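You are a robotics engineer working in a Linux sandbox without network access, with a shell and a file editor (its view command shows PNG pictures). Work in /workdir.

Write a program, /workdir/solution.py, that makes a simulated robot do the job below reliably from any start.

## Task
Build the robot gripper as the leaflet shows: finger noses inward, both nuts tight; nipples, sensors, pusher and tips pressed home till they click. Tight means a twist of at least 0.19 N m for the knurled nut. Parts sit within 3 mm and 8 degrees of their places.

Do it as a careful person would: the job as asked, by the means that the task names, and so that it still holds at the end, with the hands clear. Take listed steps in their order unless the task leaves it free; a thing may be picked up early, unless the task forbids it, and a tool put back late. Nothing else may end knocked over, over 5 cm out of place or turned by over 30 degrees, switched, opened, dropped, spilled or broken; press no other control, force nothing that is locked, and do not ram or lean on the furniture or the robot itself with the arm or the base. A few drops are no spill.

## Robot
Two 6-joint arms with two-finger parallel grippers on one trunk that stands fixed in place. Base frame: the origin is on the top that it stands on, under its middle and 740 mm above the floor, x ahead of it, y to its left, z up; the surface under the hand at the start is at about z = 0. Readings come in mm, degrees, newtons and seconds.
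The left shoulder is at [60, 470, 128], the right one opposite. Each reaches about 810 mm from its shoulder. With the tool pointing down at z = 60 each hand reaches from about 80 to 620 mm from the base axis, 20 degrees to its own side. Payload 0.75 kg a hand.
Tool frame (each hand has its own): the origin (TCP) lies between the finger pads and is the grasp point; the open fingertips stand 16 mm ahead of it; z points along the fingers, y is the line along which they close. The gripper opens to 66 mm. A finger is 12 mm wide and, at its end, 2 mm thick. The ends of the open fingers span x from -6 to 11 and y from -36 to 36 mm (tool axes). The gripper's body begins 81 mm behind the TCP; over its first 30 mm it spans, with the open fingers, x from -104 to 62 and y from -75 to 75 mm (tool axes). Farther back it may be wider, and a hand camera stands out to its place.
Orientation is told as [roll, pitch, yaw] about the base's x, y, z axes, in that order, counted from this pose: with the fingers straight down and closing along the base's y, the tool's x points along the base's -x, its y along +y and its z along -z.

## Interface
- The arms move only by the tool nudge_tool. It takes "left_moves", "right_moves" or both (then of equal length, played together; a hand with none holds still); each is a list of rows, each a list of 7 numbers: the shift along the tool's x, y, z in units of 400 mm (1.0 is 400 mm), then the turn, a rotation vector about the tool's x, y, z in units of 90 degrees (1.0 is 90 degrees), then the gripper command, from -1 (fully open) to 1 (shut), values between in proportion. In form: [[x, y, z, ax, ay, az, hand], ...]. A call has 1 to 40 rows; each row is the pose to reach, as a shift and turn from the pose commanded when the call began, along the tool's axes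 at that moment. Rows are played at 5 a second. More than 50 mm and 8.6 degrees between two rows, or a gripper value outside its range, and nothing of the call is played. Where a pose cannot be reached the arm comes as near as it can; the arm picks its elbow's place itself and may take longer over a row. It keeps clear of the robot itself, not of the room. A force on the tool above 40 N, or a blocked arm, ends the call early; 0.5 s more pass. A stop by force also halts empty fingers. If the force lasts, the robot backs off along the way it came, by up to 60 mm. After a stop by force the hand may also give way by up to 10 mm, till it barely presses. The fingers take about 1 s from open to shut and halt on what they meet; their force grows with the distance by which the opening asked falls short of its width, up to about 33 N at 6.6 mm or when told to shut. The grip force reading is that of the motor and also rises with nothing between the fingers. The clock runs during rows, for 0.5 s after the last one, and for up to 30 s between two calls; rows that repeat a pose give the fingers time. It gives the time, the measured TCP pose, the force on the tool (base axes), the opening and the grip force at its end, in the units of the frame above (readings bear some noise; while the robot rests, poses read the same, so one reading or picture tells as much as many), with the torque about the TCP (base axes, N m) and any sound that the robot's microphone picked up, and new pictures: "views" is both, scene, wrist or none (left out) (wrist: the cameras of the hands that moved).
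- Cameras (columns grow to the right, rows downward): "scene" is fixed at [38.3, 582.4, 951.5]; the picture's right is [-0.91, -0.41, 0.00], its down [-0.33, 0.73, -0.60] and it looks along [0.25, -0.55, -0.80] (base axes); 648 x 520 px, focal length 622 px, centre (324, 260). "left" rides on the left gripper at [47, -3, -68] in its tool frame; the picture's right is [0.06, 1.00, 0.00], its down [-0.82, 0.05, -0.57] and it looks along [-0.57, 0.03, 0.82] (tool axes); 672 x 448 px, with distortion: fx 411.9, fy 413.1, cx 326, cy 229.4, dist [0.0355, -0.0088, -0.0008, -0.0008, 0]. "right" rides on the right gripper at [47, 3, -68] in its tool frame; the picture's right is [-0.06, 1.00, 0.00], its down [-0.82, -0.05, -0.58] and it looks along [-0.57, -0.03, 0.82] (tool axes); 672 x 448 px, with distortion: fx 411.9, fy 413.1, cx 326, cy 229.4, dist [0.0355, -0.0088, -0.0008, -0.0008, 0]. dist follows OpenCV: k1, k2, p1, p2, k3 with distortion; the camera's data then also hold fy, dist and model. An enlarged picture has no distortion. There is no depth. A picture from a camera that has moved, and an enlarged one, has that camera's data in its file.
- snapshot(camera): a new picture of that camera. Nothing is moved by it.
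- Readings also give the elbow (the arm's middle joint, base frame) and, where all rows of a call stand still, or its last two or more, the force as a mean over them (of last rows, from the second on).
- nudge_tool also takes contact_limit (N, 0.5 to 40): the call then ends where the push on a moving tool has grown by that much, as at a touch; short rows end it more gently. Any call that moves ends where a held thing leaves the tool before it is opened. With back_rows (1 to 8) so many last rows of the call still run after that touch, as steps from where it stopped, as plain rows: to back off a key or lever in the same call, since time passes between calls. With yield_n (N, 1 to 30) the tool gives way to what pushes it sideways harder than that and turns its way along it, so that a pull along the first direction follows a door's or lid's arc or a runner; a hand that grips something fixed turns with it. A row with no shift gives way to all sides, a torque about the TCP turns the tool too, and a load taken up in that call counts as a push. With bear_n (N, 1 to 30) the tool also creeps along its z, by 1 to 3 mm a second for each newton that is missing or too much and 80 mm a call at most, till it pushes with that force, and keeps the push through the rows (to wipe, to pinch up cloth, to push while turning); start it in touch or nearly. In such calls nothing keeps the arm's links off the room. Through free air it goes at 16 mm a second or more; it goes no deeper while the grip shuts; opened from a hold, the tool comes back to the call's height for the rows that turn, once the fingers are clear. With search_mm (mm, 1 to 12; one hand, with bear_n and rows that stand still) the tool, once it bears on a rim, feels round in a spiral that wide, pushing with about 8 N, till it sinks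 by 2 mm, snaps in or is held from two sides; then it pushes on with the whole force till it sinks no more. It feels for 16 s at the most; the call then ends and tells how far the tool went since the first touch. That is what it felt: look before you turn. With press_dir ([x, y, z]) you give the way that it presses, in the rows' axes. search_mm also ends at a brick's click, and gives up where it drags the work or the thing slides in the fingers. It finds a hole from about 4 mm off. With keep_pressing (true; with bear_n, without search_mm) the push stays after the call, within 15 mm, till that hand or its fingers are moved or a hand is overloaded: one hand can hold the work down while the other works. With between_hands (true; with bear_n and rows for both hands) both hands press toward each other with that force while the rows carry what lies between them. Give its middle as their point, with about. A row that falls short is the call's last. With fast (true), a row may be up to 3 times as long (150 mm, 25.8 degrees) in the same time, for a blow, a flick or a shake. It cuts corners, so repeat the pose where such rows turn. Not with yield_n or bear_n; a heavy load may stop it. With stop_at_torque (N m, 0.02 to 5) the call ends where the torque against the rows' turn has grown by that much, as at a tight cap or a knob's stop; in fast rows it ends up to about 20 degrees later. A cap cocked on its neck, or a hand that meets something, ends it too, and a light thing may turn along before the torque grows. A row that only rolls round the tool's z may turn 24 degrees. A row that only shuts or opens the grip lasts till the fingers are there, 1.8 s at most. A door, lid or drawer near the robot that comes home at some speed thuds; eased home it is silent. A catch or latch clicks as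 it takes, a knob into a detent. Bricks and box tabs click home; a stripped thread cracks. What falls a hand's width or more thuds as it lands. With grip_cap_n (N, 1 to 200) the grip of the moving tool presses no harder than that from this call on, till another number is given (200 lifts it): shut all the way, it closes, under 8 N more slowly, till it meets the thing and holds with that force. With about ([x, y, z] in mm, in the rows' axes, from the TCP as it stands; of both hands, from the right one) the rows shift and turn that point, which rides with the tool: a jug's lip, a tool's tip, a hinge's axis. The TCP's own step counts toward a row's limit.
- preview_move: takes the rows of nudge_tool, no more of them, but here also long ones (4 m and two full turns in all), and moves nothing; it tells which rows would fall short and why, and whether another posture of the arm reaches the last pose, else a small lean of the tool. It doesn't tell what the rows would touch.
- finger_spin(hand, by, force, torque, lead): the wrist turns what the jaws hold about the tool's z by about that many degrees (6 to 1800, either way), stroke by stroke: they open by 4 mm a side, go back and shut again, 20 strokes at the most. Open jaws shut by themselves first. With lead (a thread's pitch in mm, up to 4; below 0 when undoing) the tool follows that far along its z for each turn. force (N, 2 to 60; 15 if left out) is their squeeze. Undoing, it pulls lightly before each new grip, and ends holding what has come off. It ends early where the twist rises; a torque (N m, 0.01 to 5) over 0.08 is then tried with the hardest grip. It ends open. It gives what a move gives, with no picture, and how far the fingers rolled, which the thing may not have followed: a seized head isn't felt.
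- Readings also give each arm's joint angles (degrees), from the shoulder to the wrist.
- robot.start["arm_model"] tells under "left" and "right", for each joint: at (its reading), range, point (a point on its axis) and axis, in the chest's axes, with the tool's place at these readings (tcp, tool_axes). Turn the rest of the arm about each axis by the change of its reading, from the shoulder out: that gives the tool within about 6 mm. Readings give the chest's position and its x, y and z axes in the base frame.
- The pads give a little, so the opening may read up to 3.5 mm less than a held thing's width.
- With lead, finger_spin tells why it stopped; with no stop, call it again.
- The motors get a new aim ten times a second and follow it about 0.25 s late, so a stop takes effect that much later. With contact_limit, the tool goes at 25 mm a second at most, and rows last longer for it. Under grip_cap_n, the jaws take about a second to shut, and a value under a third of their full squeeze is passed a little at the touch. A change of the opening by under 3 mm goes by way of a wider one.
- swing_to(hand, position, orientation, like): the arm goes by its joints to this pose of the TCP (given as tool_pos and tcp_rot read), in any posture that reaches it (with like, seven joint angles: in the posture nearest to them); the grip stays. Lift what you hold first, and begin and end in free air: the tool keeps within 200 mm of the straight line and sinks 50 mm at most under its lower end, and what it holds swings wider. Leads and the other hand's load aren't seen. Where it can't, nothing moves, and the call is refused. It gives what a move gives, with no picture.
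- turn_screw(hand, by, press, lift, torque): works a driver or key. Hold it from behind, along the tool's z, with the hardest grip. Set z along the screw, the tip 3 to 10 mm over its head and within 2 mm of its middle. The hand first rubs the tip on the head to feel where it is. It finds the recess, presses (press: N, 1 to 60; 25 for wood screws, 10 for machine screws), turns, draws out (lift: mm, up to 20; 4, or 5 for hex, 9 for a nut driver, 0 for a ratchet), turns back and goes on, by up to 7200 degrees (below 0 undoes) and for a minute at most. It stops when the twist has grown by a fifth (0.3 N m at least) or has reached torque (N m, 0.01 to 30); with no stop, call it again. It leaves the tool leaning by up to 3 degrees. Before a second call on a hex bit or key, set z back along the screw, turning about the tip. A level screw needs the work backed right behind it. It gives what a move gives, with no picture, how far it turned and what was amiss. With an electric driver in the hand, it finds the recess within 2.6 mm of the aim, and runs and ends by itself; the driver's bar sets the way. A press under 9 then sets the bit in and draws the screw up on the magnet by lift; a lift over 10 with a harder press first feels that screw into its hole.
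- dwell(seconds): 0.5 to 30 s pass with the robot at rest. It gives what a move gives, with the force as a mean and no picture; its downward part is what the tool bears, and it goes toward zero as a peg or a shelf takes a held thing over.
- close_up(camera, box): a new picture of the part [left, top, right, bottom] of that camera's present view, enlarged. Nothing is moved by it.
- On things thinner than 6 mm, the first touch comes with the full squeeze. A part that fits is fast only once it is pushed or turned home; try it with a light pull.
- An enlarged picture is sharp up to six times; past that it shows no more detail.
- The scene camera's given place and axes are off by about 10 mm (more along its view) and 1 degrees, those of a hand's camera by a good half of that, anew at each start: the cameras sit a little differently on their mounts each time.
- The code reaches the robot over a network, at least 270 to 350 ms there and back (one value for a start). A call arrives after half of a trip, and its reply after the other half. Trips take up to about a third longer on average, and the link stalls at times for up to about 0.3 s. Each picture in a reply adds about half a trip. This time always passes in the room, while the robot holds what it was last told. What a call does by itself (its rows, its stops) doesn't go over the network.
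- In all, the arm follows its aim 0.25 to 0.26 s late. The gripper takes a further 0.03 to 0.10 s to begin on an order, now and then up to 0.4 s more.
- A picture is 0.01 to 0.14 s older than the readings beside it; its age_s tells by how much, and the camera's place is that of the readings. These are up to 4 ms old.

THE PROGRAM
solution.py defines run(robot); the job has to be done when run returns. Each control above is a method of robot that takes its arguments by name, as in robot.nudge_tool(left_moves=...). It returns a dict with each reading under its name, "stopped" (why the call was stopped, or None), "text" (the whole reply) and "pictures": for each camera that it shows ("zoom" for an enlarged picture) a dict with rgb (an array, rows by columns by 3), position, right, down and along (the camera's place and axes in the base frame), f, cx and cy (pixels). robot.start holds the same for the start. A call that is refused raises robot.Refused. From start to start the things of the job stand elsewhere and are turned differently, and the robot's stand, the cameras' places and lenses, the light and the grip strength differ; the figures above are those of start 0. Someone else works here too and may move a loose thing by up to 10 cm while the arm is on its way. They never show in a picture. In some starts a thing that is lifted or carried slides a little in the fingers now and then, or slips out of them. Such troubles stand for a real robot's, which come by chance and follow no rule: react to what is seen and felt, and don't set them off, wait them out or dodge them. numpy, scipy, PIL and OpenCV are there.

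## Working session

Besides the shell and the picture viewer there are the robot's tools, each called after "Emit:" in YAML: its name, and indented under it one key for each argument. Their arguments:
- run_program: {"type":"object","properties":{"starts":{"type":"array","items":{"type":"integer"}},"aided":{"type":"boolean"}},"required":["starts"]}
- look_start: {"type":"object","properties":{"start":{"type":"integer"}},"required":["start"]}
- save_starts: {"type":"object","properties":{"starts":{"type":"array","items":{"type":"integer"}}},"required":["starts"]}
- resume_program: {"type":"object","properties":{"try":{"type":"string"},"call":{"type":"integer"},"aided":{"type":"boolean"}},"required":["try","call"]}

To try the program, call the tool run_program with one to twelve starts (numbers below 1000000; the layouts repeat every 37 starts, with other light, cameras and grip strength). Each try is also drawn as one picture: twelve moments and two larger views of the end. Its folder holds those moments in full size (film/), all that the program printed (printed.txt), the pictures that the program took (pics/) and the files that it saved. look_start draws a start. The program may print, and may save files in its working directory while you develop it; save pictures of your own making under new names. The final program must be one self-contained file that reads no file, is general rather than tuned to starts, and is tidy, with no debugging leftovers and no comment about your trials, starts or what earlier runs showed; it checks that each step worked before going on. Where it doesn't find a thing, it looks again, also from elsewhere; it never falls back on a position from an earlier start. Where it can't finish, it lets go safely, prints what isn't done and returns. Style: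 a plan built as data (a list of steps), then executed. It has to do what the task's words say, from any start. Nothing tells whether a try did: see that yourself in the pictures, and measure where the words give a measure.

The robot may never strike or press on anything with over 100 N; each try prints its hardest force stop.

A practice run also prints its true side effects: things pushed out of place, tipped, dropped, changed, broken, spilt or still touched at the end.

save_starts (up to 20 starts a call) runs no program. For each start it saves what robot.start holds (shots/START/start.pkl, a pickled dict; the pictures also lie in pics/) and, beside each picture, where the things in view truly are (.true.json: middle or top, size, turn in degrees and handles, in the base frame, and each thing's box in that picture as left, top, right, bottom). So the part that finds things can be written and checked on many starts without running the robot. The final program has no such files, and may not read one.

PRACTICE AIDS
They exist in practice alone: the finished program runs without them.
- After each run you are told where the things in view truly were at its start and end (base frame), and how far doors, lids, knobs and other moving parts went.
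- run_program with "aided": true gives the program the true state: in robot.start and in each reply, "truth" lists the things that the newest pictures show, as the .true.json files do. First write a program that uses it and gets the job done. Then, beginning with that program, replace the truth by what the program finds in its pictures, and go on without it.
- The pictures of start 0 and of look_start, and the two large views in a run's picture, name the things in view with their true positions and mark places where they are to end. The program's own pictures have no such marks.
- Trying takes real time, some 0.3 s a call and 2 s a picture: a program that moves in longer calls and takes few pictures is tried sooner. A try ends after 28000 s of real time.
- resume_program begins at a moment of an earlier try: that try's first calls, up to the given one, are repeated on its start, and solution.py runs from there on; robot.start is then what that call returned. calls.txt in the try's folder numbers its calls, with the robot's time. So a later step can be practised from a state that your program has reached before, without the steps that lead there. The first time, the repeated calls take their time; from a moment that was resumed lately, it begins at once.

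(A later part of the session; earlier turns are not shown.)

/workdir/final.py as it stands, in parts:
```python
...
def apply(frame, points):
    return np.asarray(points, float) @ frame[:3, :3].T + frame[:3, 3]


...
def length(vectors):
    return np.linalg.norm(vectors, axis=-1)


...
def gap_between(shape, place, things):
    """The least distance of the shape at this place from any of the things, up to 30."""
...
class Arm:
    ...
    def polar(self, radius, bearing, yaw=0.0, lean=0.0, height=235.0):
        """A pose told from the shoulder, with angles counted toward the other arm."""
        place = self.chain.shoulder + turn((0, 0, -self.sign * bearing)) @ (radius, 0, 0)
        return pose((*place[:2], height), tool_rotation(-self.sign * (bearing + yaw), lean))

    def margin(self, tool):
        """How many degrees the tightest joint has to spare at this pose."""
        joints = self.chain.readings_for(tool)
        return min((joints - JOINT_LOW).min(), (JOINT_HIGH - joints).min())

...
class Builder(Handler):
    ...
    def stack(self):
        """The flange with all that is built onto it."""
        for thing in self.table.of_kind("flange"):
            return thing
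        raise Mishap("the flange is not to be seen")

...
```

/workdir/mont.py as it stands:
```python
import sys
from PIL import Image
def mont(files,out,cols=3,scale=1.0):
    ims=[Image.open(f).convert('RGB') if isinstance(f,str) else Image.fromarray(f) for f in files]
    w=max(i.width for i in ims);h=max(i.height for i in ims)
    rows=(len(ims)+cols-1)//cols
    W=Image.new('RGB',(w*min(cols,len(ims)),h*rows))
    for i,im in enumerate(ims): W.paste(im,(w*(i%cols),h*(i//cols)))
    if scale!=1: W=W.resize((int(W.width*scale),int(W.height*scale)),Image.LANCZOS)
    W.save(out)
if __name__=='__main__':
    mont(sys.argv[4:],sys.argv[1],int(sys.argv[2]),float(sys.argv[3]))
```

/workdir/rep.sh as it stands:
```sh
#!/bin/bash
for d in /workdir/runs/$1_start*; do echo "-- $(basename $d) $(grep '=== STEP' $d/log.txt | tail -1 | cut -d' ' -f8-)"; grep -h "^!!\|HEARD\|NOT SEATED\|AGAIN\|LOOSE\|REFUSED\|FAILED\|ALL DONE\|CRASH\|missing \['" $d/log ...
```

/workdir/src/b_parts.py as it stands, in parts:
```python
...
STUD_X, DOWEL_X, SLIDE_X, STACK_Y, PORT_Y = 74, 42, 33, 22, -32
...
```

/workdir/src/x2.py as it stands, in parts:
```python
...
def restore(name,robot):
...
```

Emit:
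run_program:
  starts: [20,21,22,23,24,25,26,54,45,50]
  aided: true

```text
start 20: the program ran to its end; ended at 2121 s after 1100 calls; force stops 0; side effects: none; picture: runs/050_start20/film.png
truly, at the start (base frame, mm): gripper flange middle [364.0, 112.0, 37.0], turned -92.0 degrees; dowel pin middle [199.0, -24.0, 15.0], turned 34.0 degrees; dowel pin middle [326.0, -169.0, 15.0], turned 116.0 degrees; orange cushion ring middle [194.0, -274.0, 5.0], turned -70.0 degrees; yellow housing middle [152.0, 198.0, 12.0], turned -60.0 degrees; piston middle [428.0, -136.0, 24.0], turned -106.0 degrees; blue guide plate middle [292.0, 334.0, 7.0], turned 110.0 degrees; jaw slide middle [492.0, 169.0, 18.0], turned 39.0 degrees; jaw slide middle [134.0, -164.0, 18.0], turned -44.0 degrees; black cover plate middle [445.0, 431.0, 5.0], turned 104.0 degrees; gripper finger middle [505.0, -237.0, 24.0], turned -165.0 degrees; gripper finger middle [211.0, 61.0, 24.0], turned -156.0 degrees; brass hose nipple middle [155.0, 26.0, 17.0], turned 144.0 degrees; brass hose nipple middle [270.0, -204.0, 17.0], turned -148.0 degrees; green sensor middle [358.0, -316.0, 18.0], turned 20.0 degrees; green sensor middle [477.0, -79.0, 18.0], turned 125.0 degrees
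truly, at the end (base frame, mm): gripper flange middle [359.0, 116.0, 37.0], turned -92.0 degrees; yellow housing middle [380.0, 116.0, 26.0], turned -92.0 degrees; blue guide plate middle [380.0, 116.0, 45.0], turned 88.0 degrees; jaw slide middle [379.0, 83.0, 60.0], turned 88.0 degrees; black cover plate middle [381.0, 116.0, 56.0], turned 88.0 degrees; gripper finger middle [379.0, 88.0, 86.0], turned 88.0 degrees; gripper finger middle [381.0, 144.0, 86.0], turned -92.0 degrees; brass hose nipple middle [327.0, 138.0, 21.0], turned -152.0 degrees; brass hose nipple middle [326.0, 96.0, 21.0], turned -152.0 degrees; green sensor middle [324.0, 54.0, 22.0], turned -54.0 degrees; green sensor middle [329.0, 180.0, 22.0], turned -155.0 degrees; knurled nut middle [383.0, 189.0, 70.0], turned -44.0 degrees; knurled nut middle [378.0, 41.0, 70.0], turned 56.0 degrees; white pusher middle [380.0, 116.0, 72.0], turned -96.0 degrees; red finger tip middle [381.0, 137.0, 112.0], turned 54.0 degrees; red finger tip middle [379.0, 95.0, 112.0], turned 166.0 degrees

start 21: the program ran to its end; ended at 1876 s after 898 calls; force stops 0; side effects: none; picture: runs/050_start21/film.png
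truly, at the start (base frame, mm): gripper flange middle [359.0, 124.0, 37.0], turned -85.0 degrees; dowel pin middle [268.0, 108.0, 15.0], turned -132.0 degrees; dowel pin middle [250.0, -6.0, 15.0], turned 21.0 degrees; orange cushion ring middle [454.0, -134.0, 5.0], turned -134.0 degrees; yellow housing middle [146.0, 220.0, 12.0], turned 112.0 degrees; piston middle [346.0, -215.0, 24.0], turned -6.0 degrees; blue guide plate middle [324.0, 378.0, 7.0], turned -126.0 degrees; jaw slide middle [236.0, 215.0, 18.0], turned -173.0 degrees; jaw slide middle [225.0, 63.0, 18.0], turned -40.0 degrees; black cover plate middle [455.0, 355.0, 5.0], turned -90.0 degrees; gripper finger middle [296.0, -284.0, 24.0], turned 33.0 degrees; gripper finger middle [89.0, -68.0, 24.0], turned -128.0 degrees; brass hose nipple middle [509.0, -53.0, 17.0], turned 111.0 degrees; brass hose nipple middle [291.0, 256.0, 17.0], turned 74.0 degrees; green sensor middle [453.0, -227.0, 18.0], turned 115.0 degrees; green sensor middle [368.0, -126.0, 18.0], turned 66.0 degrees
truly, at the end (base frame, mm): gripper flange middle [357.0, 127.0, 37.0], turned -85.0 degrees; yellow housing middle [379.0, 128.0, 26.0], turned 95.0 degrees; piston middle [378.0, 128.0, 48.0], turned 39.0 degrees; blue guide plate middle [379.0, 129.0, 45.0], turned 95.0 degrees; jaw slide middle [383.0, 96.0, 60.0], turned 95.0 degrees; black cover plate middle [379.0, 129.0, 56.0], turned -85.0 degrees; gripper finger middle [382.0, 101.0, 86.0], turned 95.0 degrees; gripper finger middle [377.0, 158.0, 86.0], turned -84.0 degrees; brass hose nipple middle [327.0, 103.0, 21.0], turned 155.0 degrees; brass hose nipple middle [323.0, 145.0, 21.0], turned 94.0 degrees; green sensor middle [330.0, 61.0, 22.0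], turned 175.0 degrees; green sensor middle [319.0, 187.0, 22.0], turned 141.0 degrees; knurled nut middle [385.0, 55.0, 70.0], turned -50.0 degrees; knurled nut middle [372.0, 202.0, 70.0], turned 179.0 degrees; white pusher middle [378.0, 128.0, 72.0], turned 91.0 degrees; red finger tip middle [377.0, 151.0, 112.0], turned 13.0 degrees
mount housing: the part slipped out of the fingers
mount slide: the part slipped out of the fingers
mount slide: the slide hangs askew

start 22: the program ran to its end; ended at 1587 s after 886 calls; force stops 0; side effects: none; picture: runs/050_start22/film.png
truly, at the start (base frame, mm): gripper flange middle [289.0, 24.0, 37.0], turned -82.0 degrees; dowel pin middle [194.0, 84.0, 15.0], turned -64.0 degrees; dowel pin middle [307.0, -194.0, 15.0], turned -84.0 degrees; orange cushion ring middle [183.0, -386.0, 5.0], turned 62.0 degrees; yellow housing middle [290.0, 231.0, 12.0], turned 72.0 degrees; piston middle [428.0, 107.0, 24.0], turned -149.0 degrees; blue guide plate middle [146.0, 275.0, 7.0], turned 76.0 degrees; jaw slide middle [273.0, -490.0, 18.0], turned -151.0 degrees; jaw slide middle [135.0, 22.0, 18.0], turned -132.0 degrees; black cover plate middle [441.0, 294.0, 5.0], turned -84.0 degrees; gripper finger middle [474.0, -213.0, 24.0], turned 170.0 degrees; gripper finger middle [301.0, -318.0, 24.0], turned 24.0 degrees; brass hose nipple middle [142.0, -36.0, 17.0], turned -12.0 degrees; brass hose nipple middle [394.0, -347.0, 17.0], turned 89.0 degrees; green sensor middle [548.0, -175.0, 18.0], turned -121.0 degrees; green sensor middle [464.0, -360.0, 18.0], turned -79.0 degrees
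truly, at the end (base frame, mm): gripper flange middle [286.0, 25.0, 37.0], turned -82.0 degrees; yellow housing middle [307.0, 29.0, 26.0], turned 98.0 degrees; blue guide plate middle [307.0, 29.0, 45.0], turned 98.0 degrees; jaw slide middle [302.0, 62.0, 60.0], turned -82.0 degrees; black cover plate middle [308.0, 29.0, 56.0], turned -82.0 degrees; gripper finger middle [303.0, 58.0, 86.0], turned -82.0 degrees; gripper finger middle [311.0, 0.0, 86.0], turned 98.0 degrees; brass hose nipple middle [251.0, 42.0, 21.0], turned 38.0 degrees; brass hose nipple middle [257.0, 0.0, 21.0], turned 158.0 degrees; green sensor middle [245.0, 83.0, 22.0], turned -142.0 degrees; green sensor middle [263.0, -42.0, 22.0], turned -60.0 degrees; knurled nut middle [297.0, 102.0, 70.0], turned 106.0 degrees; knurled nut middle [318.0, -45.0, 70.0], turned 5.0 degrees; white pusher middle [307.0, 29.0, 72.0], turned -58.0 degrees; red finger tip middle [310.0, 7.0, 112.0], turned -123.0 degrees; red finger tip middle [304.0, 50.0, 112.0], turned 84.0 degrees

start 23: the program ran to its end; ended at 627 s after 312 calls; force stops 0; side effects: none; picture: runs/050_start23/film.png
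truly, at the start (base frame, mm): gripper flange middle [351.0, -86.0, 37.0], turned 171.0 degrees; dowel pin middle [433.0, -452.0, 15.0], turned 120.0 degrees; orange cushion ring middle [384.0, -192.0, 5.0], turned 149.0 degrees; yellow housing middle [161.0, 171.0, 12.0], turned -177.0 degrees; piston middle [106.0, -148.0, 24.0], turned 147.0 degrees; blue guide plate middle [312.0, 276.0, 7.0], turned 97.0 degrees; jaw slide middle [446.0, -220.0, 18.0], turned -126.0 degrees; jaw slide middle [12.0, -295.0, 18.0], turned -80.0 degrees; black cover plate middle [393.0, 172.0, 5.0], turned -94.0 degrees; gripper finger middle [284.0, 90.0, 24.0], turned 42.0 degrees; gripper finger middle [349.0, -280.0, 24.0], turned -113.0 degrees; brass hose nipple middle [156.0, -239.0, 17.0], turned -175.0 degrees; brass hose nipple middle [219.0, -53.0, 17.0], turned 26.0 degrees; green sensor middle [257.0, -415.0, 18.0], turned 36.0 degrees; green sensor middle [213.0, -126.0, 18.0], turned -135.0 degrees; knurled nut middle [396.0, -329.0, 9.0], turned -96.0 degrees
truly, at the end (base frame, mm): gripper flange middle [350.0, -87.0, 37.0], turned 171.0 degrees; dowel pin middle [306.0, -102.0, 18.0], turned 97.0 degrees; orange cushion ring middle [347.0, -109.0, 19.0], turned -175.0 degrees; yellow housing middle [161.0, 171.0, 12.0], turned -177.0 degrees; piston middle [106.0, -148.0, 24.0], turned 147.0 degrees; blue guide plate middle [312.0, 276.0, 7.0], turned 97.0 degrees; jaw slide middle [446.0, -220.0, 18.0], turned -126.0 degrees; jaw slide middle [12.0, -295.0, 18.0], turned -80.0 degrees; black cover plate middle [393.0, 172.0, 5.0], turned -94.0 degrees; gripper finger middle [284.0, 90.0, 24.0], turned 42.0 degrees; gripper finger middle [349.0, -280.0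, 24.0], turned -113.0 degrees; brass hose nipple middle [334.0, -52.0, 21.0], turned 171.0 degrees; brass hose nipple middle [376.0, -58.0, 21.0], turned 112.0 degrees; green sensor middle [293.0, -46.0, 22.0], turned 85.0 degrees; green sensor middle [417.0, -65.0, 22.0], turned -115.0 degrees; knurled nut middle [396.0, -329.0, 9.0], turned -96.0 degrees
mount housing: no housing is there to be taken
mount housing: no housing is there to be taken
mount housing: no housing is there to be taken
mount housing: no housing is there to be taken
mount housing: no housing is there to be taken
mount housing: no housing is there to be taken
mount housing: no housing is there to be taken
mount housing: no housing is there to be taken
mount housing: no housing is there to be taken
mount housing: no housing is there to be taken
mount housing: no housing is there to be taken
mount housing: no housing is there to be taken
mount housing: no housing is there to be taken
mount housing: no housing is there to be taken

start 24: the program ran to its end; ended at 1669 s after 884 calls; force stops 0; side effects: none; picture: runs/050_start24/film.png
truly, at the start (base frame, mm): gripper flange middle [392.0, 6.0, 37.0], turned -11.0 degrees; dowel pin middle [137.0, -348.0, 15.0], turned 36.0 degrees; dowel pin middle [410.0, -278.0, 15.0], turned 63.0 degrees; orange cushion ring middle [369.0, -119.0, 5.0], turned -32.0 degrees; yellow housing middle [109.0, 253.0, 12.0], turned 106.0 degrees; piston middle [411.0, -197.0, 24.0], turned 84.0 degrees; blue guide plate middle [302.0, 317.0, 7.0], turned -109.0 degrees; jaw slide middle [311.0, -279.0, 18.0], turned -79.0 degrees; jaw slide middle [169.0, 71.0, 18.0], turned 106.0 degrees; black cover plate middle [417.0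, 363.0, 5.0], turned -92.0 degrees; gripper finger middle [85.0, -144.0, 24.0], turned -102.0 degrees; gripper finger middle [441.0, 167.0, 24.0], turned 88.0 degrees; brass hose nipple middle [513.0, -189.0, 17.0], turned 139.0 degrees; brass hose nipple middle [362.0, -320.0, 17.0], turned -75.0 degrees; green sensor middle [365.0, 102.0, 18.0], turned -113.0 degrees; green sensor middle [218.0, 191.0, 18.0], turned 142.0 degrees
truly, at the end (base frame, mm): gripper flange middle [400.0, -2.0, 37.0], turned -13.0 degrees; yellow housing middle [404.0, 19.0, 26.0], turned 167.0 degrees; blue guide plate middle [405.0, 19.0, 45.0], turned -13.0 degrees; jaw slide middle [437.0, 12.0, 60.0], turned -11.0 degrees; jaw slide middle [373.0, 27.0, 60.0], turned 167.0 degrees; black cover plate middle [405.0, 20.0, 56.0], turned -13.0 degrees; gripper finger middle [85.0, -144.0, 24.0], turned -102.0 degrees; gripper finger middle [441.0, 167.0, 24.0], turned 88.0 degrees; brass hose nipple middle [373.0, -28.0, 21.0], turned -134.0 degrees; brass hose nipple middle [414.0, -38.0, 21.0], turned 44.0 degrees; green sensor middle [332.0, -19.0, 22.0], turned -66.0 degrees; green sensor middle [455.0, -47.0, 22.0], turned 116.0 degrees; knurled nut middle [477.0, 3.0, 76.0], turned 14.0 degrees; knurled nut middle [333.0, 36.0, 70.0], turned -124.0 degrees; white pusher middle [405.0, 20.0, 72.0], turned -61.0 degrees; red finger tip middle [121.0, -69.0, 10.0], turned -119.0 degrees
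mount guide: the guide is not where it was
tighten nut: stopped in row 8 (left hand): the held thing left the tool; the commanded pose is now the measured one
tighten nut: the hand does not get there
tighten nut: the hand does not get there
tighten nut: the hand does not get there
tighten nut: the hand does not get there
tighten nut: the hand does not get there
tighten nut: the hand does not get there
tighten nut: the hand does not get there
tighten nut: the hand does not get there
tighten nut: the hand does not get there
tighten nut: the hand does not get there
tighten nut: the hand does not get there
tighten nut: the hand does not get there
tighten nut: the hand does not get there
tighten nut: the hand does not get there

start 25: the program ran to its end; ended at 1355 s after 994 calls; force stops 0; side effects: none; picture: runs/050_start25/film.png
truly, at the start (base frame, mm): gripper flange middle [256.0, 168.0, 37.0], turned -178.0 degrees; dowel pin middle [143.0, -288.0, 15.0], turned -89.0 degrees; dowel pin middle [361.0, -427.0, 15.0], turned 149.0 degrees; orange cushion ring middle [132.0, -98.0, 5.0], turned -1.0 degrees; yellow housing middle [58.0, 282.0, 12.0], turned 4.0 degrees; piston middle [468.0, -454.0, 24.0], turned -31.0 degrees; blue guide plate middle [287.0, 365.0, 7.0], turned -112.0 degrees; jaw slide middle [439.0, -43.0, 18.0], turned 33.0 degrees; jaw slide middle [202.0, -22.0, 18.0], turned 52.0 degrees; black cover plate middle [461.0, 208.0, 5.0], turned 96.0 degrees; gripper finger middle [328.0, -38.0, 24.0], turned 48.0 degrees; gripper finger middle [371.0, 27.0, 24.0], turned 133.0 degrees; brass hose nipple middle [230.0, -83.0, 17.0], turned -34.0 degrees; brass hose nipple middle [338.0, -139.0, 17.0], turned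 -60.0 degrees; green sensor middle [117.0, 60.0, 18.0], turned 139.0 degrees; green sensor middle [266.0, 76.0, 18.0], turned 77.0 degrees
truly, at the end (base frame, mm): gripper flange middle [256.0, 169.0, 37.0], turned -178.0 degrees; dowel pin middle [143.0, -288.0, 15.0], turned -89.0 degrees; dowel pin middle [361.0, -427.0, 15.0], turned 149.0 degrees; orange cushion ring middle [435.0, 242.0, 12.0], turned 67.0 degrees; yellow housing middle [58.0, 282.0, 12.0], turned 4.0 degrees; piston middle [468.0, -454.0, 24.0], turned -31.0 degrees; blue guide plate middle [287.0, 365.0, 7.0], turned -112.0 degrees; jaw slide middle [439.0, -43.0, 18.0], turned 33.0 degrees; jaw slide middle [202.0, -22.0, 18.0], turned 52.0 degrees; black cover plate middle [466.0, 208.0, 5.0], turned 95.0 degrees; gripper finger middle [328.0, -38.0, 24.0], turned 48.0 degrees; gripper finger middle [371.0, 27.0, 24.0], turned 133.0 degrees; brass hose nipple middle [276.0, 202.0, 21.0], turned 3.0 degrees; brass hose nipple middle [234.0, 200.0, 21.0], turned -60.0 degrees; green sensor middle [192.0, 198.0, 22.0], turned -158.0 degrees; green sensor middle [318.0, 203.0, 22.0], turned 124.0 degrees
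mount ring: the ring is not where it was
mount ring: no ring is there to be taken
mount ring: no ring is there to be taken
mount ring: no ring is there to be taken
mount ring: no ring is there to be taken
mount ring: no ring is there to be taken
mount ring: no ring is there to be taken
mount ring: no ring is there to be taken
mount ring: no ring is there to be taken
mount ring: no ring is there to be taken
mount ring: no ring is there to be taken
mount ring: no ring is there to be taken
mount ring: no ring is there to be taken
mount ring: no ring is there to be taken

start 26: the program ran to its end; ended at 2079 s after 1099 calls; force stops 0; side effects: none; picture: runs/050_start26/film.png
truly, at the start (base frame, mm): gripper flange middle [352.0, 97.0, 37.0], turned -98.0 degrees; dowel pin middle [205.0, -355.0, 15.0], turned 81.0 degrees; dowel pin middle [301.0, -330.0, 15.0], turned -121.0 degrees; orange cushion ring middle [178.0, 79.0, 5.0], turned 124.0 degrees; yellow housing middle [121.0, 192.0, 12.0], turned 153.0 degrees; piston middle [490.0, 87.0, 24.0], turned 109.0 degrees; blue guide plate middle [307.0, 394.0, 7.0], turned -74.0 degrees; jaw slide middle [298.0, -231.0, 18.0], turned -93.0 degrees; jaw slide middle [173.0, -265.0, 18.0], turned 49.0 degrees; black cover plate middle [412.0, 345.0, 5.0], turned -78.0 degrees; gripper finger middle [454.0, -223.0, 24.0], turned 69.0 degrees; gripper finger middle [488.0, -85.0, 24.0], turned -25.0 degrees; brass hose nipple middle [255.0, 141.0, 17.0], turned 84.0 degrees; brass hose nipple middle [386.0, -42.0, 17.0], turned -29.0 degrees; green sensor middle [446.0, 97.0, 18.0], turned 164.0 degrees; green sensor middle [222.0, 54.0, 18.0], turned 113.0 degrees
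truly, at the end (base frame, mm): gripper flange middle [344.0, 104.0, 37.0], turned -99.0 degrees; yellow housing middle [366.0, 100.0, 26.0], turned 81.0 degrees; piston middle [365.0, 101.0, 48.0], turned 97.0 degrees; blue guide plate middle [365.0, 101.0, 45.0], turned -99.0 degrees; black cover plate middle [365.0, 101.0, 56.0], turned -99.0 degrees; gripper finger middle [360.0, 74.0, 86.0], turned 81.0 degrees; gripper finger middle [370.0, 130.0, 86.0], turned -99.0 degrees; brass hose nipple middle [315.0, 129.0, 21.0], turned 21.0 degrees; brass hose nipple middle [309.0, 88.0, 21.0], turned -98.0 degrees; green sensor middle [322.0, 171.0, 22.0], turned 134.0 degrees; green sensor middle [302.0, 46.0, 22.0], turned -167.0 degrees; knurled nut middle [377.0, 173.0, 70.0], turned -148.0 degrees; knurled nut middle [354.0, 27.0, 70.0], turned -49.0 degrees; white pusher middle [365.0, 101.0, 72.0], turned -16.0 degrees; red finger tip middle [361.0, 81.0, 112.0], turned 62.0 degrees; red finger tip middle [369.0, 122.0, 112.0], turned 65.0 degrees

start 54: the program ran to its end; ended at 1500 s after 738 calls; force stops 0; side effects: none; picture: runs/050_start54/film.png
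truly, at the start (base frame, mm): gripper flange middle [277.0, 15.0, 37.0], turned 50.0 degrees; dowel pin middle [421.0, 5.0, 15.0], turned 68.0 degrees; dowel pin middle [469.0, -182.0, 15.0], turned 26.0 degrees; orange cushion ring middle [481.0, 17.0, 5.0], turned -5.0 degrees; yellow housing middle [134.0, 213.0, 12.0], turned -145.0 degrees; piston middle [296.0, -347.0, 24.0], turned 166.0 degrees; blue guide plate middle [331.0, 288.0, 7.0], turned -112.0 degrees; jaw slide middle [419.0, 86.0, 18.0], turned -80.0 degrees; jaw slide middle [168.0, -189.0, 18.0], turned -146.0 degrees; black cover plate middle [519.0, 302.0, 5.0], turned -155.0 degrees; gripper finger middle [523.0, -325.0, 24.0], turned -175.0 degrees; gripper finger middle [396.0, -232.0, 24.0], turned 87.0 degrees; brass hose nipple middle [358.0, -179.0, 17.0], turned -51.0 degrees; brass hose nipple middle [225.0, -311.0, 17.0], turned -41.0 degrees; green sensor middle [213.0, -236.0, 18.0], turned 162.0 degrees; green sensor middle [408.0, -82.0, 18.0], turned -123.0 degrees
truly, at the end (base frame, mm): gripper flange middle [276.0, 16.0, 37.0], turned 51.0 degrees; yellow housing middle [258.0, 31.0, 26.0], turned -129.0 degrees; blue guide plate middle [259.0, 30.0, 45.0], turned -129.0 degrees; black cover plate middle [258.0, 30.0, 56.0], turned 51.0 degrees; gripper finger middle [276.0, 52.0, 86.0], turned -129.0 degrees; gripper finger middle [240.0, 8.0, 86.0], turned 51.0 degrees; brass hose nipple middle [287.0, -20.0, 21.0], turned 51.0 degrees; brass hose nipple middle [314.0, 13.0, 21.0], turned 171.0 degrees; green sensor middle [340.0, 46.0, 22.0], turned 87.0 degrees; green sensor middle [261.0, -53.0, 22.0], turned -151.0 degrees; knurled nut middle [305.0, 88.0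, 70.0], turned -36.0 degrees; knurled nut middle [212.0, -27.0, 70.0], turned 141.0 degrees; white pusher middle [258.0, 30.0, 72.0], turned -39.0 degrees; red finger tip middle [245.0, 13.0, 112.0], turned 82.0 degrees; red finger tip middle [272.0, 47.0, 112.0], turned 97.0 degrees; pin holder middle [290.0, -195.0, 8.0], turned -90.0 degrees
mount tip: the tip is not where it was

start 45: the program ran to its end; ended at 1932 s after 1003 calls; force stops 0; side effects: none; picture: runs/050_start45/film.png
truly, at the start (base frame, mm): gripper flange middle [345.0, 155.0, 37.0], turned 144.0 degrees; dowel pin middle [149.0, -209.0, 15.0], turned 179.0 degrees; dowel pin middle [374.0, -186.0, 15.0], turned 45.0 degrees; orange cushion ring middle [502.0, -120.0, 5.0], turned -83.0 degrees; yellow housing middle [92.0, 211.0, 12.0], turned 104.0 degrees; piston middle [402.0, -322.0, 24.0], turned 78.0 degrees; blue guide plate middle [271.0, 384.0, 7.0], turned -168.0 degrees; jaw slide middle [202.0, 40.0, 18.0], turned -78.0 degrees; jaw slide middle [210.0, -286.0, 18.0], turned 147.0 degrees; black cover plate middle [419.0, 406.0, 5.0], turned -101.0 degrees; gripper finger middle [485.0, -242.0, 24.0], turned 178.0 degrees; gripper finger middle [185.0, -32.0, 24.0], turned 0.0 degrees; brass hose nipple middle [400.0, -143.0, 17.0], turned -125.0 degrees; brass hose nipple middle [474.0, 138.0, 17.0], turned 5.0 degrees; green sensor middle [309.0, 30.0, 18.0], turned 128.0 degrees; green sensor middle [78.0, -17.0, 18.0], turned 15.0 degrees
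truly, at the end (base frame, mm): gripper flange middle [336.0, 167.0, 37.0], turned 143.0 degrees; yellow housing middle [324.0, 150.0, 26.0], turned 143.0 degrees; blue guide plate middle [323.0, 150.0, 45.0], turned 143.0 degrees; jaw slide middle [297.0, 171.0, 60.0], turned -37.0 degrees; black cover plate middle [323.0, 150.0, 56.0], turned 143.0 degrees; gripper finger middle [301.0, 168.0, 86.0], turned -36.0 degrees; gripper finger middle [347.0, 134.0, 86.0], turned 143.0 degrees; brass hose nipple middle [339.0, 205.0, 21.0], turned -157.0 degrees; brass hose nipple middle [372.0, 180.0, 21.0], turned -36.0 degrees; green sensor middle [406.0, 155.0, 22.0], turned 91.0 degrees; green sensor middle [305.0, 230.0, 22.0], turned 40.0 degrees; knurled nut middle [383.0, 105.0, 70.0], turned -54.0 degrees; knurled nut middle [264.0, 194.0, 70.0], turned 175.0 degrees; white pusher middle [324.0, 150.0, 72.0], turned -55.0 degrees; red finger tip middle [307.0, 164.0, 112.0], turned 4.0 degrees; red finger tip middle [341.0, 138.0, 112.0], turned -176.0 degrees
mount slide: the slide is not where it was

start 50: the program ran to its end; ended at 1620 s after 837 calls; force stops 0; side effects: none; picture: runs/050_start50/film.png
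truly, at the start (base frame, mm): gripper flange middle [303.0, 87.0, 37.0], turned -101.0 degrees; dowel pin middle [132.0, 115.0, 15.0], turned -56.0 degrees; dowel pin middle [434.0, -179.0, 15.0], turned -89.0 degrees; orange cushion ring middle [242.0, -47.0, 5.0], turned 36.0 degrees; yellow housing middle [273.0, 342.0, 12.0], turned -94.0 degrees; piston middle [327.0, -92.0, 24.0], turned 158.0 degrees; blue guide plate middle [100.0, 231.0, 7.0], turned -76.0 degrees; jaw slide middle [412.0, 41.0, 18.0], turned 134.0 degrees; jaw slide middle [28.0, -104.0, 18.0], turned 69.0 degrees; black cover plate middle [399.0, 278.0, 5.0], turned -138.0 degrees; gripper finger middle [488.0, -212.0, 24.0], turned 85.0 degrees; gripper finger middle [359.0, -249.0, 24.0], turned -85.0 degrees; brass hose nipple middle [137.0, -127.0, 17.0], turned 143.0 degrees; brass hose nipple middle [244.0, -372.0, 17.0], turned 75.0 degrees; green sensor middle [127.0, 62.0, 18.0], turned -161.0 degrees; green sensor middle [454.0, -313.0, 18.0], turned -8.0 degrees
truly, at the end (base frame, mm): gripper flange middle [296.0, 95.0, 37.0], turned -102.0 degrees; yellow housing middle [318.0, 92.0, 26.0], turned -102.0 degrees; blue guide plate middle [317.0, 91.0, 45.0], turned -102.0 degrees; jaw slide middle [324.0, 124.0, 60.0], turned 78.0 degrees; jaw slide middle [310.0, 60.0, 60.0], turned 78.0 degrees; black cover plate middle [317.0, 92.0, 56.0], turned 78.0 degrees; gripper finger middle [311.0, 64.0, 86.0], turned 78.0 degrees; gripper finger middle [322.0, 120.0, 86.0], turned -103.0 degrees; brass hose nipple middle [269.0, 123.0, 21.0], turned -162.0 degrees; brass hose nipple middle [260.0, 82.0, 21.0], turned 78.0 degrees; green sensor middle [278.0, 164.0, 22.0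], turned -120.0 degrees; green sensor middle [252.0, 41.0, 22.0], turned -93.0 degrees; knurled nut middle [333.0, 163.0, 70.0], turned -53.0 degrees; knurled nut middle [302.0, 19.0, 70.0], turned 175.0 degrees; white pusher middle [317.0, 92.0, 72.0], turned -44.0 degrees; red finger tip middle [321.0, 113.0, 112.0], turned -151.0 degrees
```

```bash
cd /workdir; ./rep.sh 050 100 30 | grep -v "is there to be\|does not get there\|NOT SEATED" | sed 's/ call.*//'; grep -c "NOT SEATED" runs/050_*/log.txt | cut -d: -f2 | tr '\n' ' '; echo; awk '/STEP 4 /{f=1} f' runs/050_start25/log.txt | cut -c1-150 | head -22
```

```text
-- 050_start20
ALL DONE []
-- 050_start21
!! 262 the part slipped out of the fingers [152.88 212.39 69.54] 520.8
!! 365 the part slipped out of the fingers [246.94 210.88 200.38] 734.2
!! 438 the slide hangs askew [152.86 112.11 71.95] 910.9
ALL DONE []
-- 050_start22
ALL DONE []
-- 050_start23
FAILED [7, 8, 9, 10, 11, 12, 13, 14, 15, 16, 17, 18, 19, 20, 21]
-- 050_start24
!! 388 the guide is not where it was [298.08 316.19 59.96] 658.1
!! 589 stopped in row 8 (left hand): the held thing left the tool; the commanded pose is now the mea
FAILED [17, 18, 19, 20, 21]
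-- 050_start25
SURVEY missing ['cover'] 79 [('guide', array([289., 362.]), 0.0), ('flange', array([255., 165.]), 0.
!! 200 the ring is not where it was [433.89 232.28 55.45] 381.1
FAILED [4, 5, 6, 7, 8, 9, 10, 11, 12, 13, 14, 15, 16, 17, 18, 19, 20, 21]
-- 050_start26
ALL DONE []
-- 050_start45
!! 412 the slide is not where it was [208.92 34.21 71.04] 741.4
ALL DONE []
-- 050_start50
ALL DONE []
-- 050_start54
157 SWING REFUSED [ -44.93 41.45 35.23 -7.75 80.79 -150.74] [-40.18 32.33 50.65 4.96 116.9 10.86]
!! 704 the tip is not where it was [108.48 139.19 65.94] 1428.2
ALL DONE []
1 1 0 0 2 0 2 2 0 0 
=== STEP 4 mount ring try 1 call 180 t 337.3
## 180 ring 0 [ 127. -100.] left [434. 240.] cost 8.3 lean 12 joints [-84. 43. 66. 2. 60. -7.] [-33. 20. 106. 6. 43. -22.]
183 seen ring 0.91 0.84 127 [ 0.55 0.81 -0.15 -0.01 -0.02 -2.83]
185 l at part miss [ 0.3 2.4 -1.4] [ 0.5 0.2 -0.1] F [-0.8, 9.1, 4.5] open 39.4
188 l at part miss [-0.8 1.8 -1. ] [0.6 0.2 0.2] F [-0.5, 11.1, 3.2] open 39.4
189 l shut miss [-1. 0.3 -1.4] [ 0.3 -0.2 0.2] F [-1.5, 8.6, 1.8] open 24.8
190 held 0.97 118 [ 0.05 -0.11 -0.78 0.13 0.05 0. ]
193 held 0.93 118 [-0.08 0.29 0.1 0.36 0.06 0. ]
195 l on table miss [ 1.6 -2. 9.2] [-0.1 -1.1 -0.2] F [-5.2, 2.8, 21.3] open 24.8
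196 l on table miss [ 3. -2.7 9. ] [-0.1 -1.7 -0.1] F [-6.7, 5.6, 25.6] open 24.8
197 l on table miss [ 3.3 -2.8 9. ] [ 0.1 -1.8 -0. ] F [-6.6, 4.4, 24.6] open 24.8
199 l open pos [436.3 231.7 26.6] F [-4.3, 0.5, 10.6] open 41.5
200 TRUTH odd ring [435. 242. 12.] yaw 67.0 tilt 36
200 seen ring 0.34 0.3 127 [-2.42 -3.33 0.05 0. -0. 0.01]
!! 200 the ring is not where it was [433.89 232.28 55.45] 381.1
=== STEP 4 mount ring try 2 call 200 t 381.1
209 looked round [] [('ring', array([434., 237.]), 0), ('flange', array([256., 166.]), 0)]
!! 209 no ring is there to be taken [298.42 124.68 233.97] 395.7
=== STEP 4 mount ring try 3 call 209 t 395.7
forget ring [434. 237.] [0.41]
217 looked round [] [('ring', array([434., 236.]), 90), ('flange', array([256., 166.]), 0)]
!! 278 no ring is there to be taken [257.97 43.54 233.63] 414.3
```

```bash
cd /workdir && python3 - <<'E'
from dev import *
seen={}
for d in sorted(glob.glob('runs/03[7]_*')+glob.glob('runs/04[56]_*')+glob.glob('runs/050_*')):
    s=int(d.split('start')[1])%37
    f=sorted(glob.glob(d+'/s*.pkl'),key=lambda x:int(x.split('/s')[-1][:-4]))[0]
    seen[s]=f
out=[]
for s,f in sorted(seen.items()):
    b=restore(f,None);P=b.stack.place
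    dist=lambda x:min(length(apply(P,(x,STACK_Y,0))[:2]-a.chain.shoulder[:2]) for a in b.arms)
    others=[t for t in b.table.everything if t is not b.stack]
    near=sorted((round(gap_between(b.stack.shape,P,[t])),t.kind) for t in others)[:2]
    out.append((round(max(dist(STUD_X),dist(-STUD_X))),s,round(dist(0)),near))
for o in sorted(out)[::-1][:12]: print(*o)
pickle.dump(seen,open('firsts.pkl','wb'))
a=b.arms[0]
for z in (87,93,118,133): print(z,max(r for r in range(400,700) if a.margin(a.polar(r,45,height=z))>0))
E
awk '/STEP 17 /{f=1} f' runs/050_start24/log.txt | cut -c1-150 | grep -v TRUTH | head -14; grep "large cover" runs/050_start25/log2.txt | head
```

```text
610 24 553 [(26, 'sensor'), (29, 'nut')]
574 12 514 [(30, 'cover'), (30, 'finger')]
558 14 484 [(16, 'nipple'), (30, 'cover')]
546 4 478 [(30, 'cover'), (30, 'finger')]
539 20 484 [(30, 'cover'), (30, 'finger')]
538 26 486 [(18, 'nipple'), (30, 'cover')]
537 21 477 [(21, 'nipple'), (30, 'cover')]
529 3 478 [(25, 'slide'), (29, 'finger')]
522 13 467 [(30, 'cover'), (30, 'finger')]
520 11 462 [(13, 'sensor'), (13, 'sensor')]
517 1 455 [(14, 'slide'), (29, 'finger')]
515 2 446 [(30, 'cover'), (30, 'finger')]
87 581
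93 580
118 572
133 567
=== STEP 17 tighten nut try 1 call 672 t 1253.0
## 674 tighten left -137.68162679311004 142.31837320688996 [ -48. 64. 11. 0. 105. -140.]
678 stack 0.68 0.48 351 [-0.24 -0.58 1.15 0.31 0.01 0.32]
678 seated nut 0.0 0 [0. 0. 0. 0. 0. 0.]
miss [ 29.36 -34.94 -39.51]
!! 680 the hand does not get there [448.7 33.51 100.42] 1270.1
=== STEP 17 tighten nut try 2 call 680 t 1270.1
689 looked round [] [('flange', array([390., 4.]), 0)]
## 689 tighten left -137.6816161458795 142.31838385412053 [ -48. 64. 11. 0. 105. -140.]
693 stack 0.79 0.68 346 [-0.95 -0.25 -0.8 0.05 -0.07 0.4 ]
693 seated nut 0.0 0 [0. 0. 0. 0. 0. 0.]
miss [ 32.25 -35.16 -42.98]
696 l at part miss [-10.9 15.7 8.2] [-3.1 -3. -0.4] F [-1.4, 3.9, 21.7] open 41.2
699 l at part miss [-9. 11.8 8.1] [-4.1 -3.6 -0.3] F [-3.7, 1.7, 23.5] open 41.4
large cover 0.68 0.19 0.2
large cover 0.89 1.0 0.77
large cover 0.95 0.0 0.05
large cover 0.81 1.0 0.61
large cover 0.65 0.43 0.36
large cover 0.8 1.0 0.93
large cover 0.93 1.0 0.93
large cover 0.92 1.0 0.92
large cover 0.77 1.0 0.46
large cover 0.87 1.0 0.42
```

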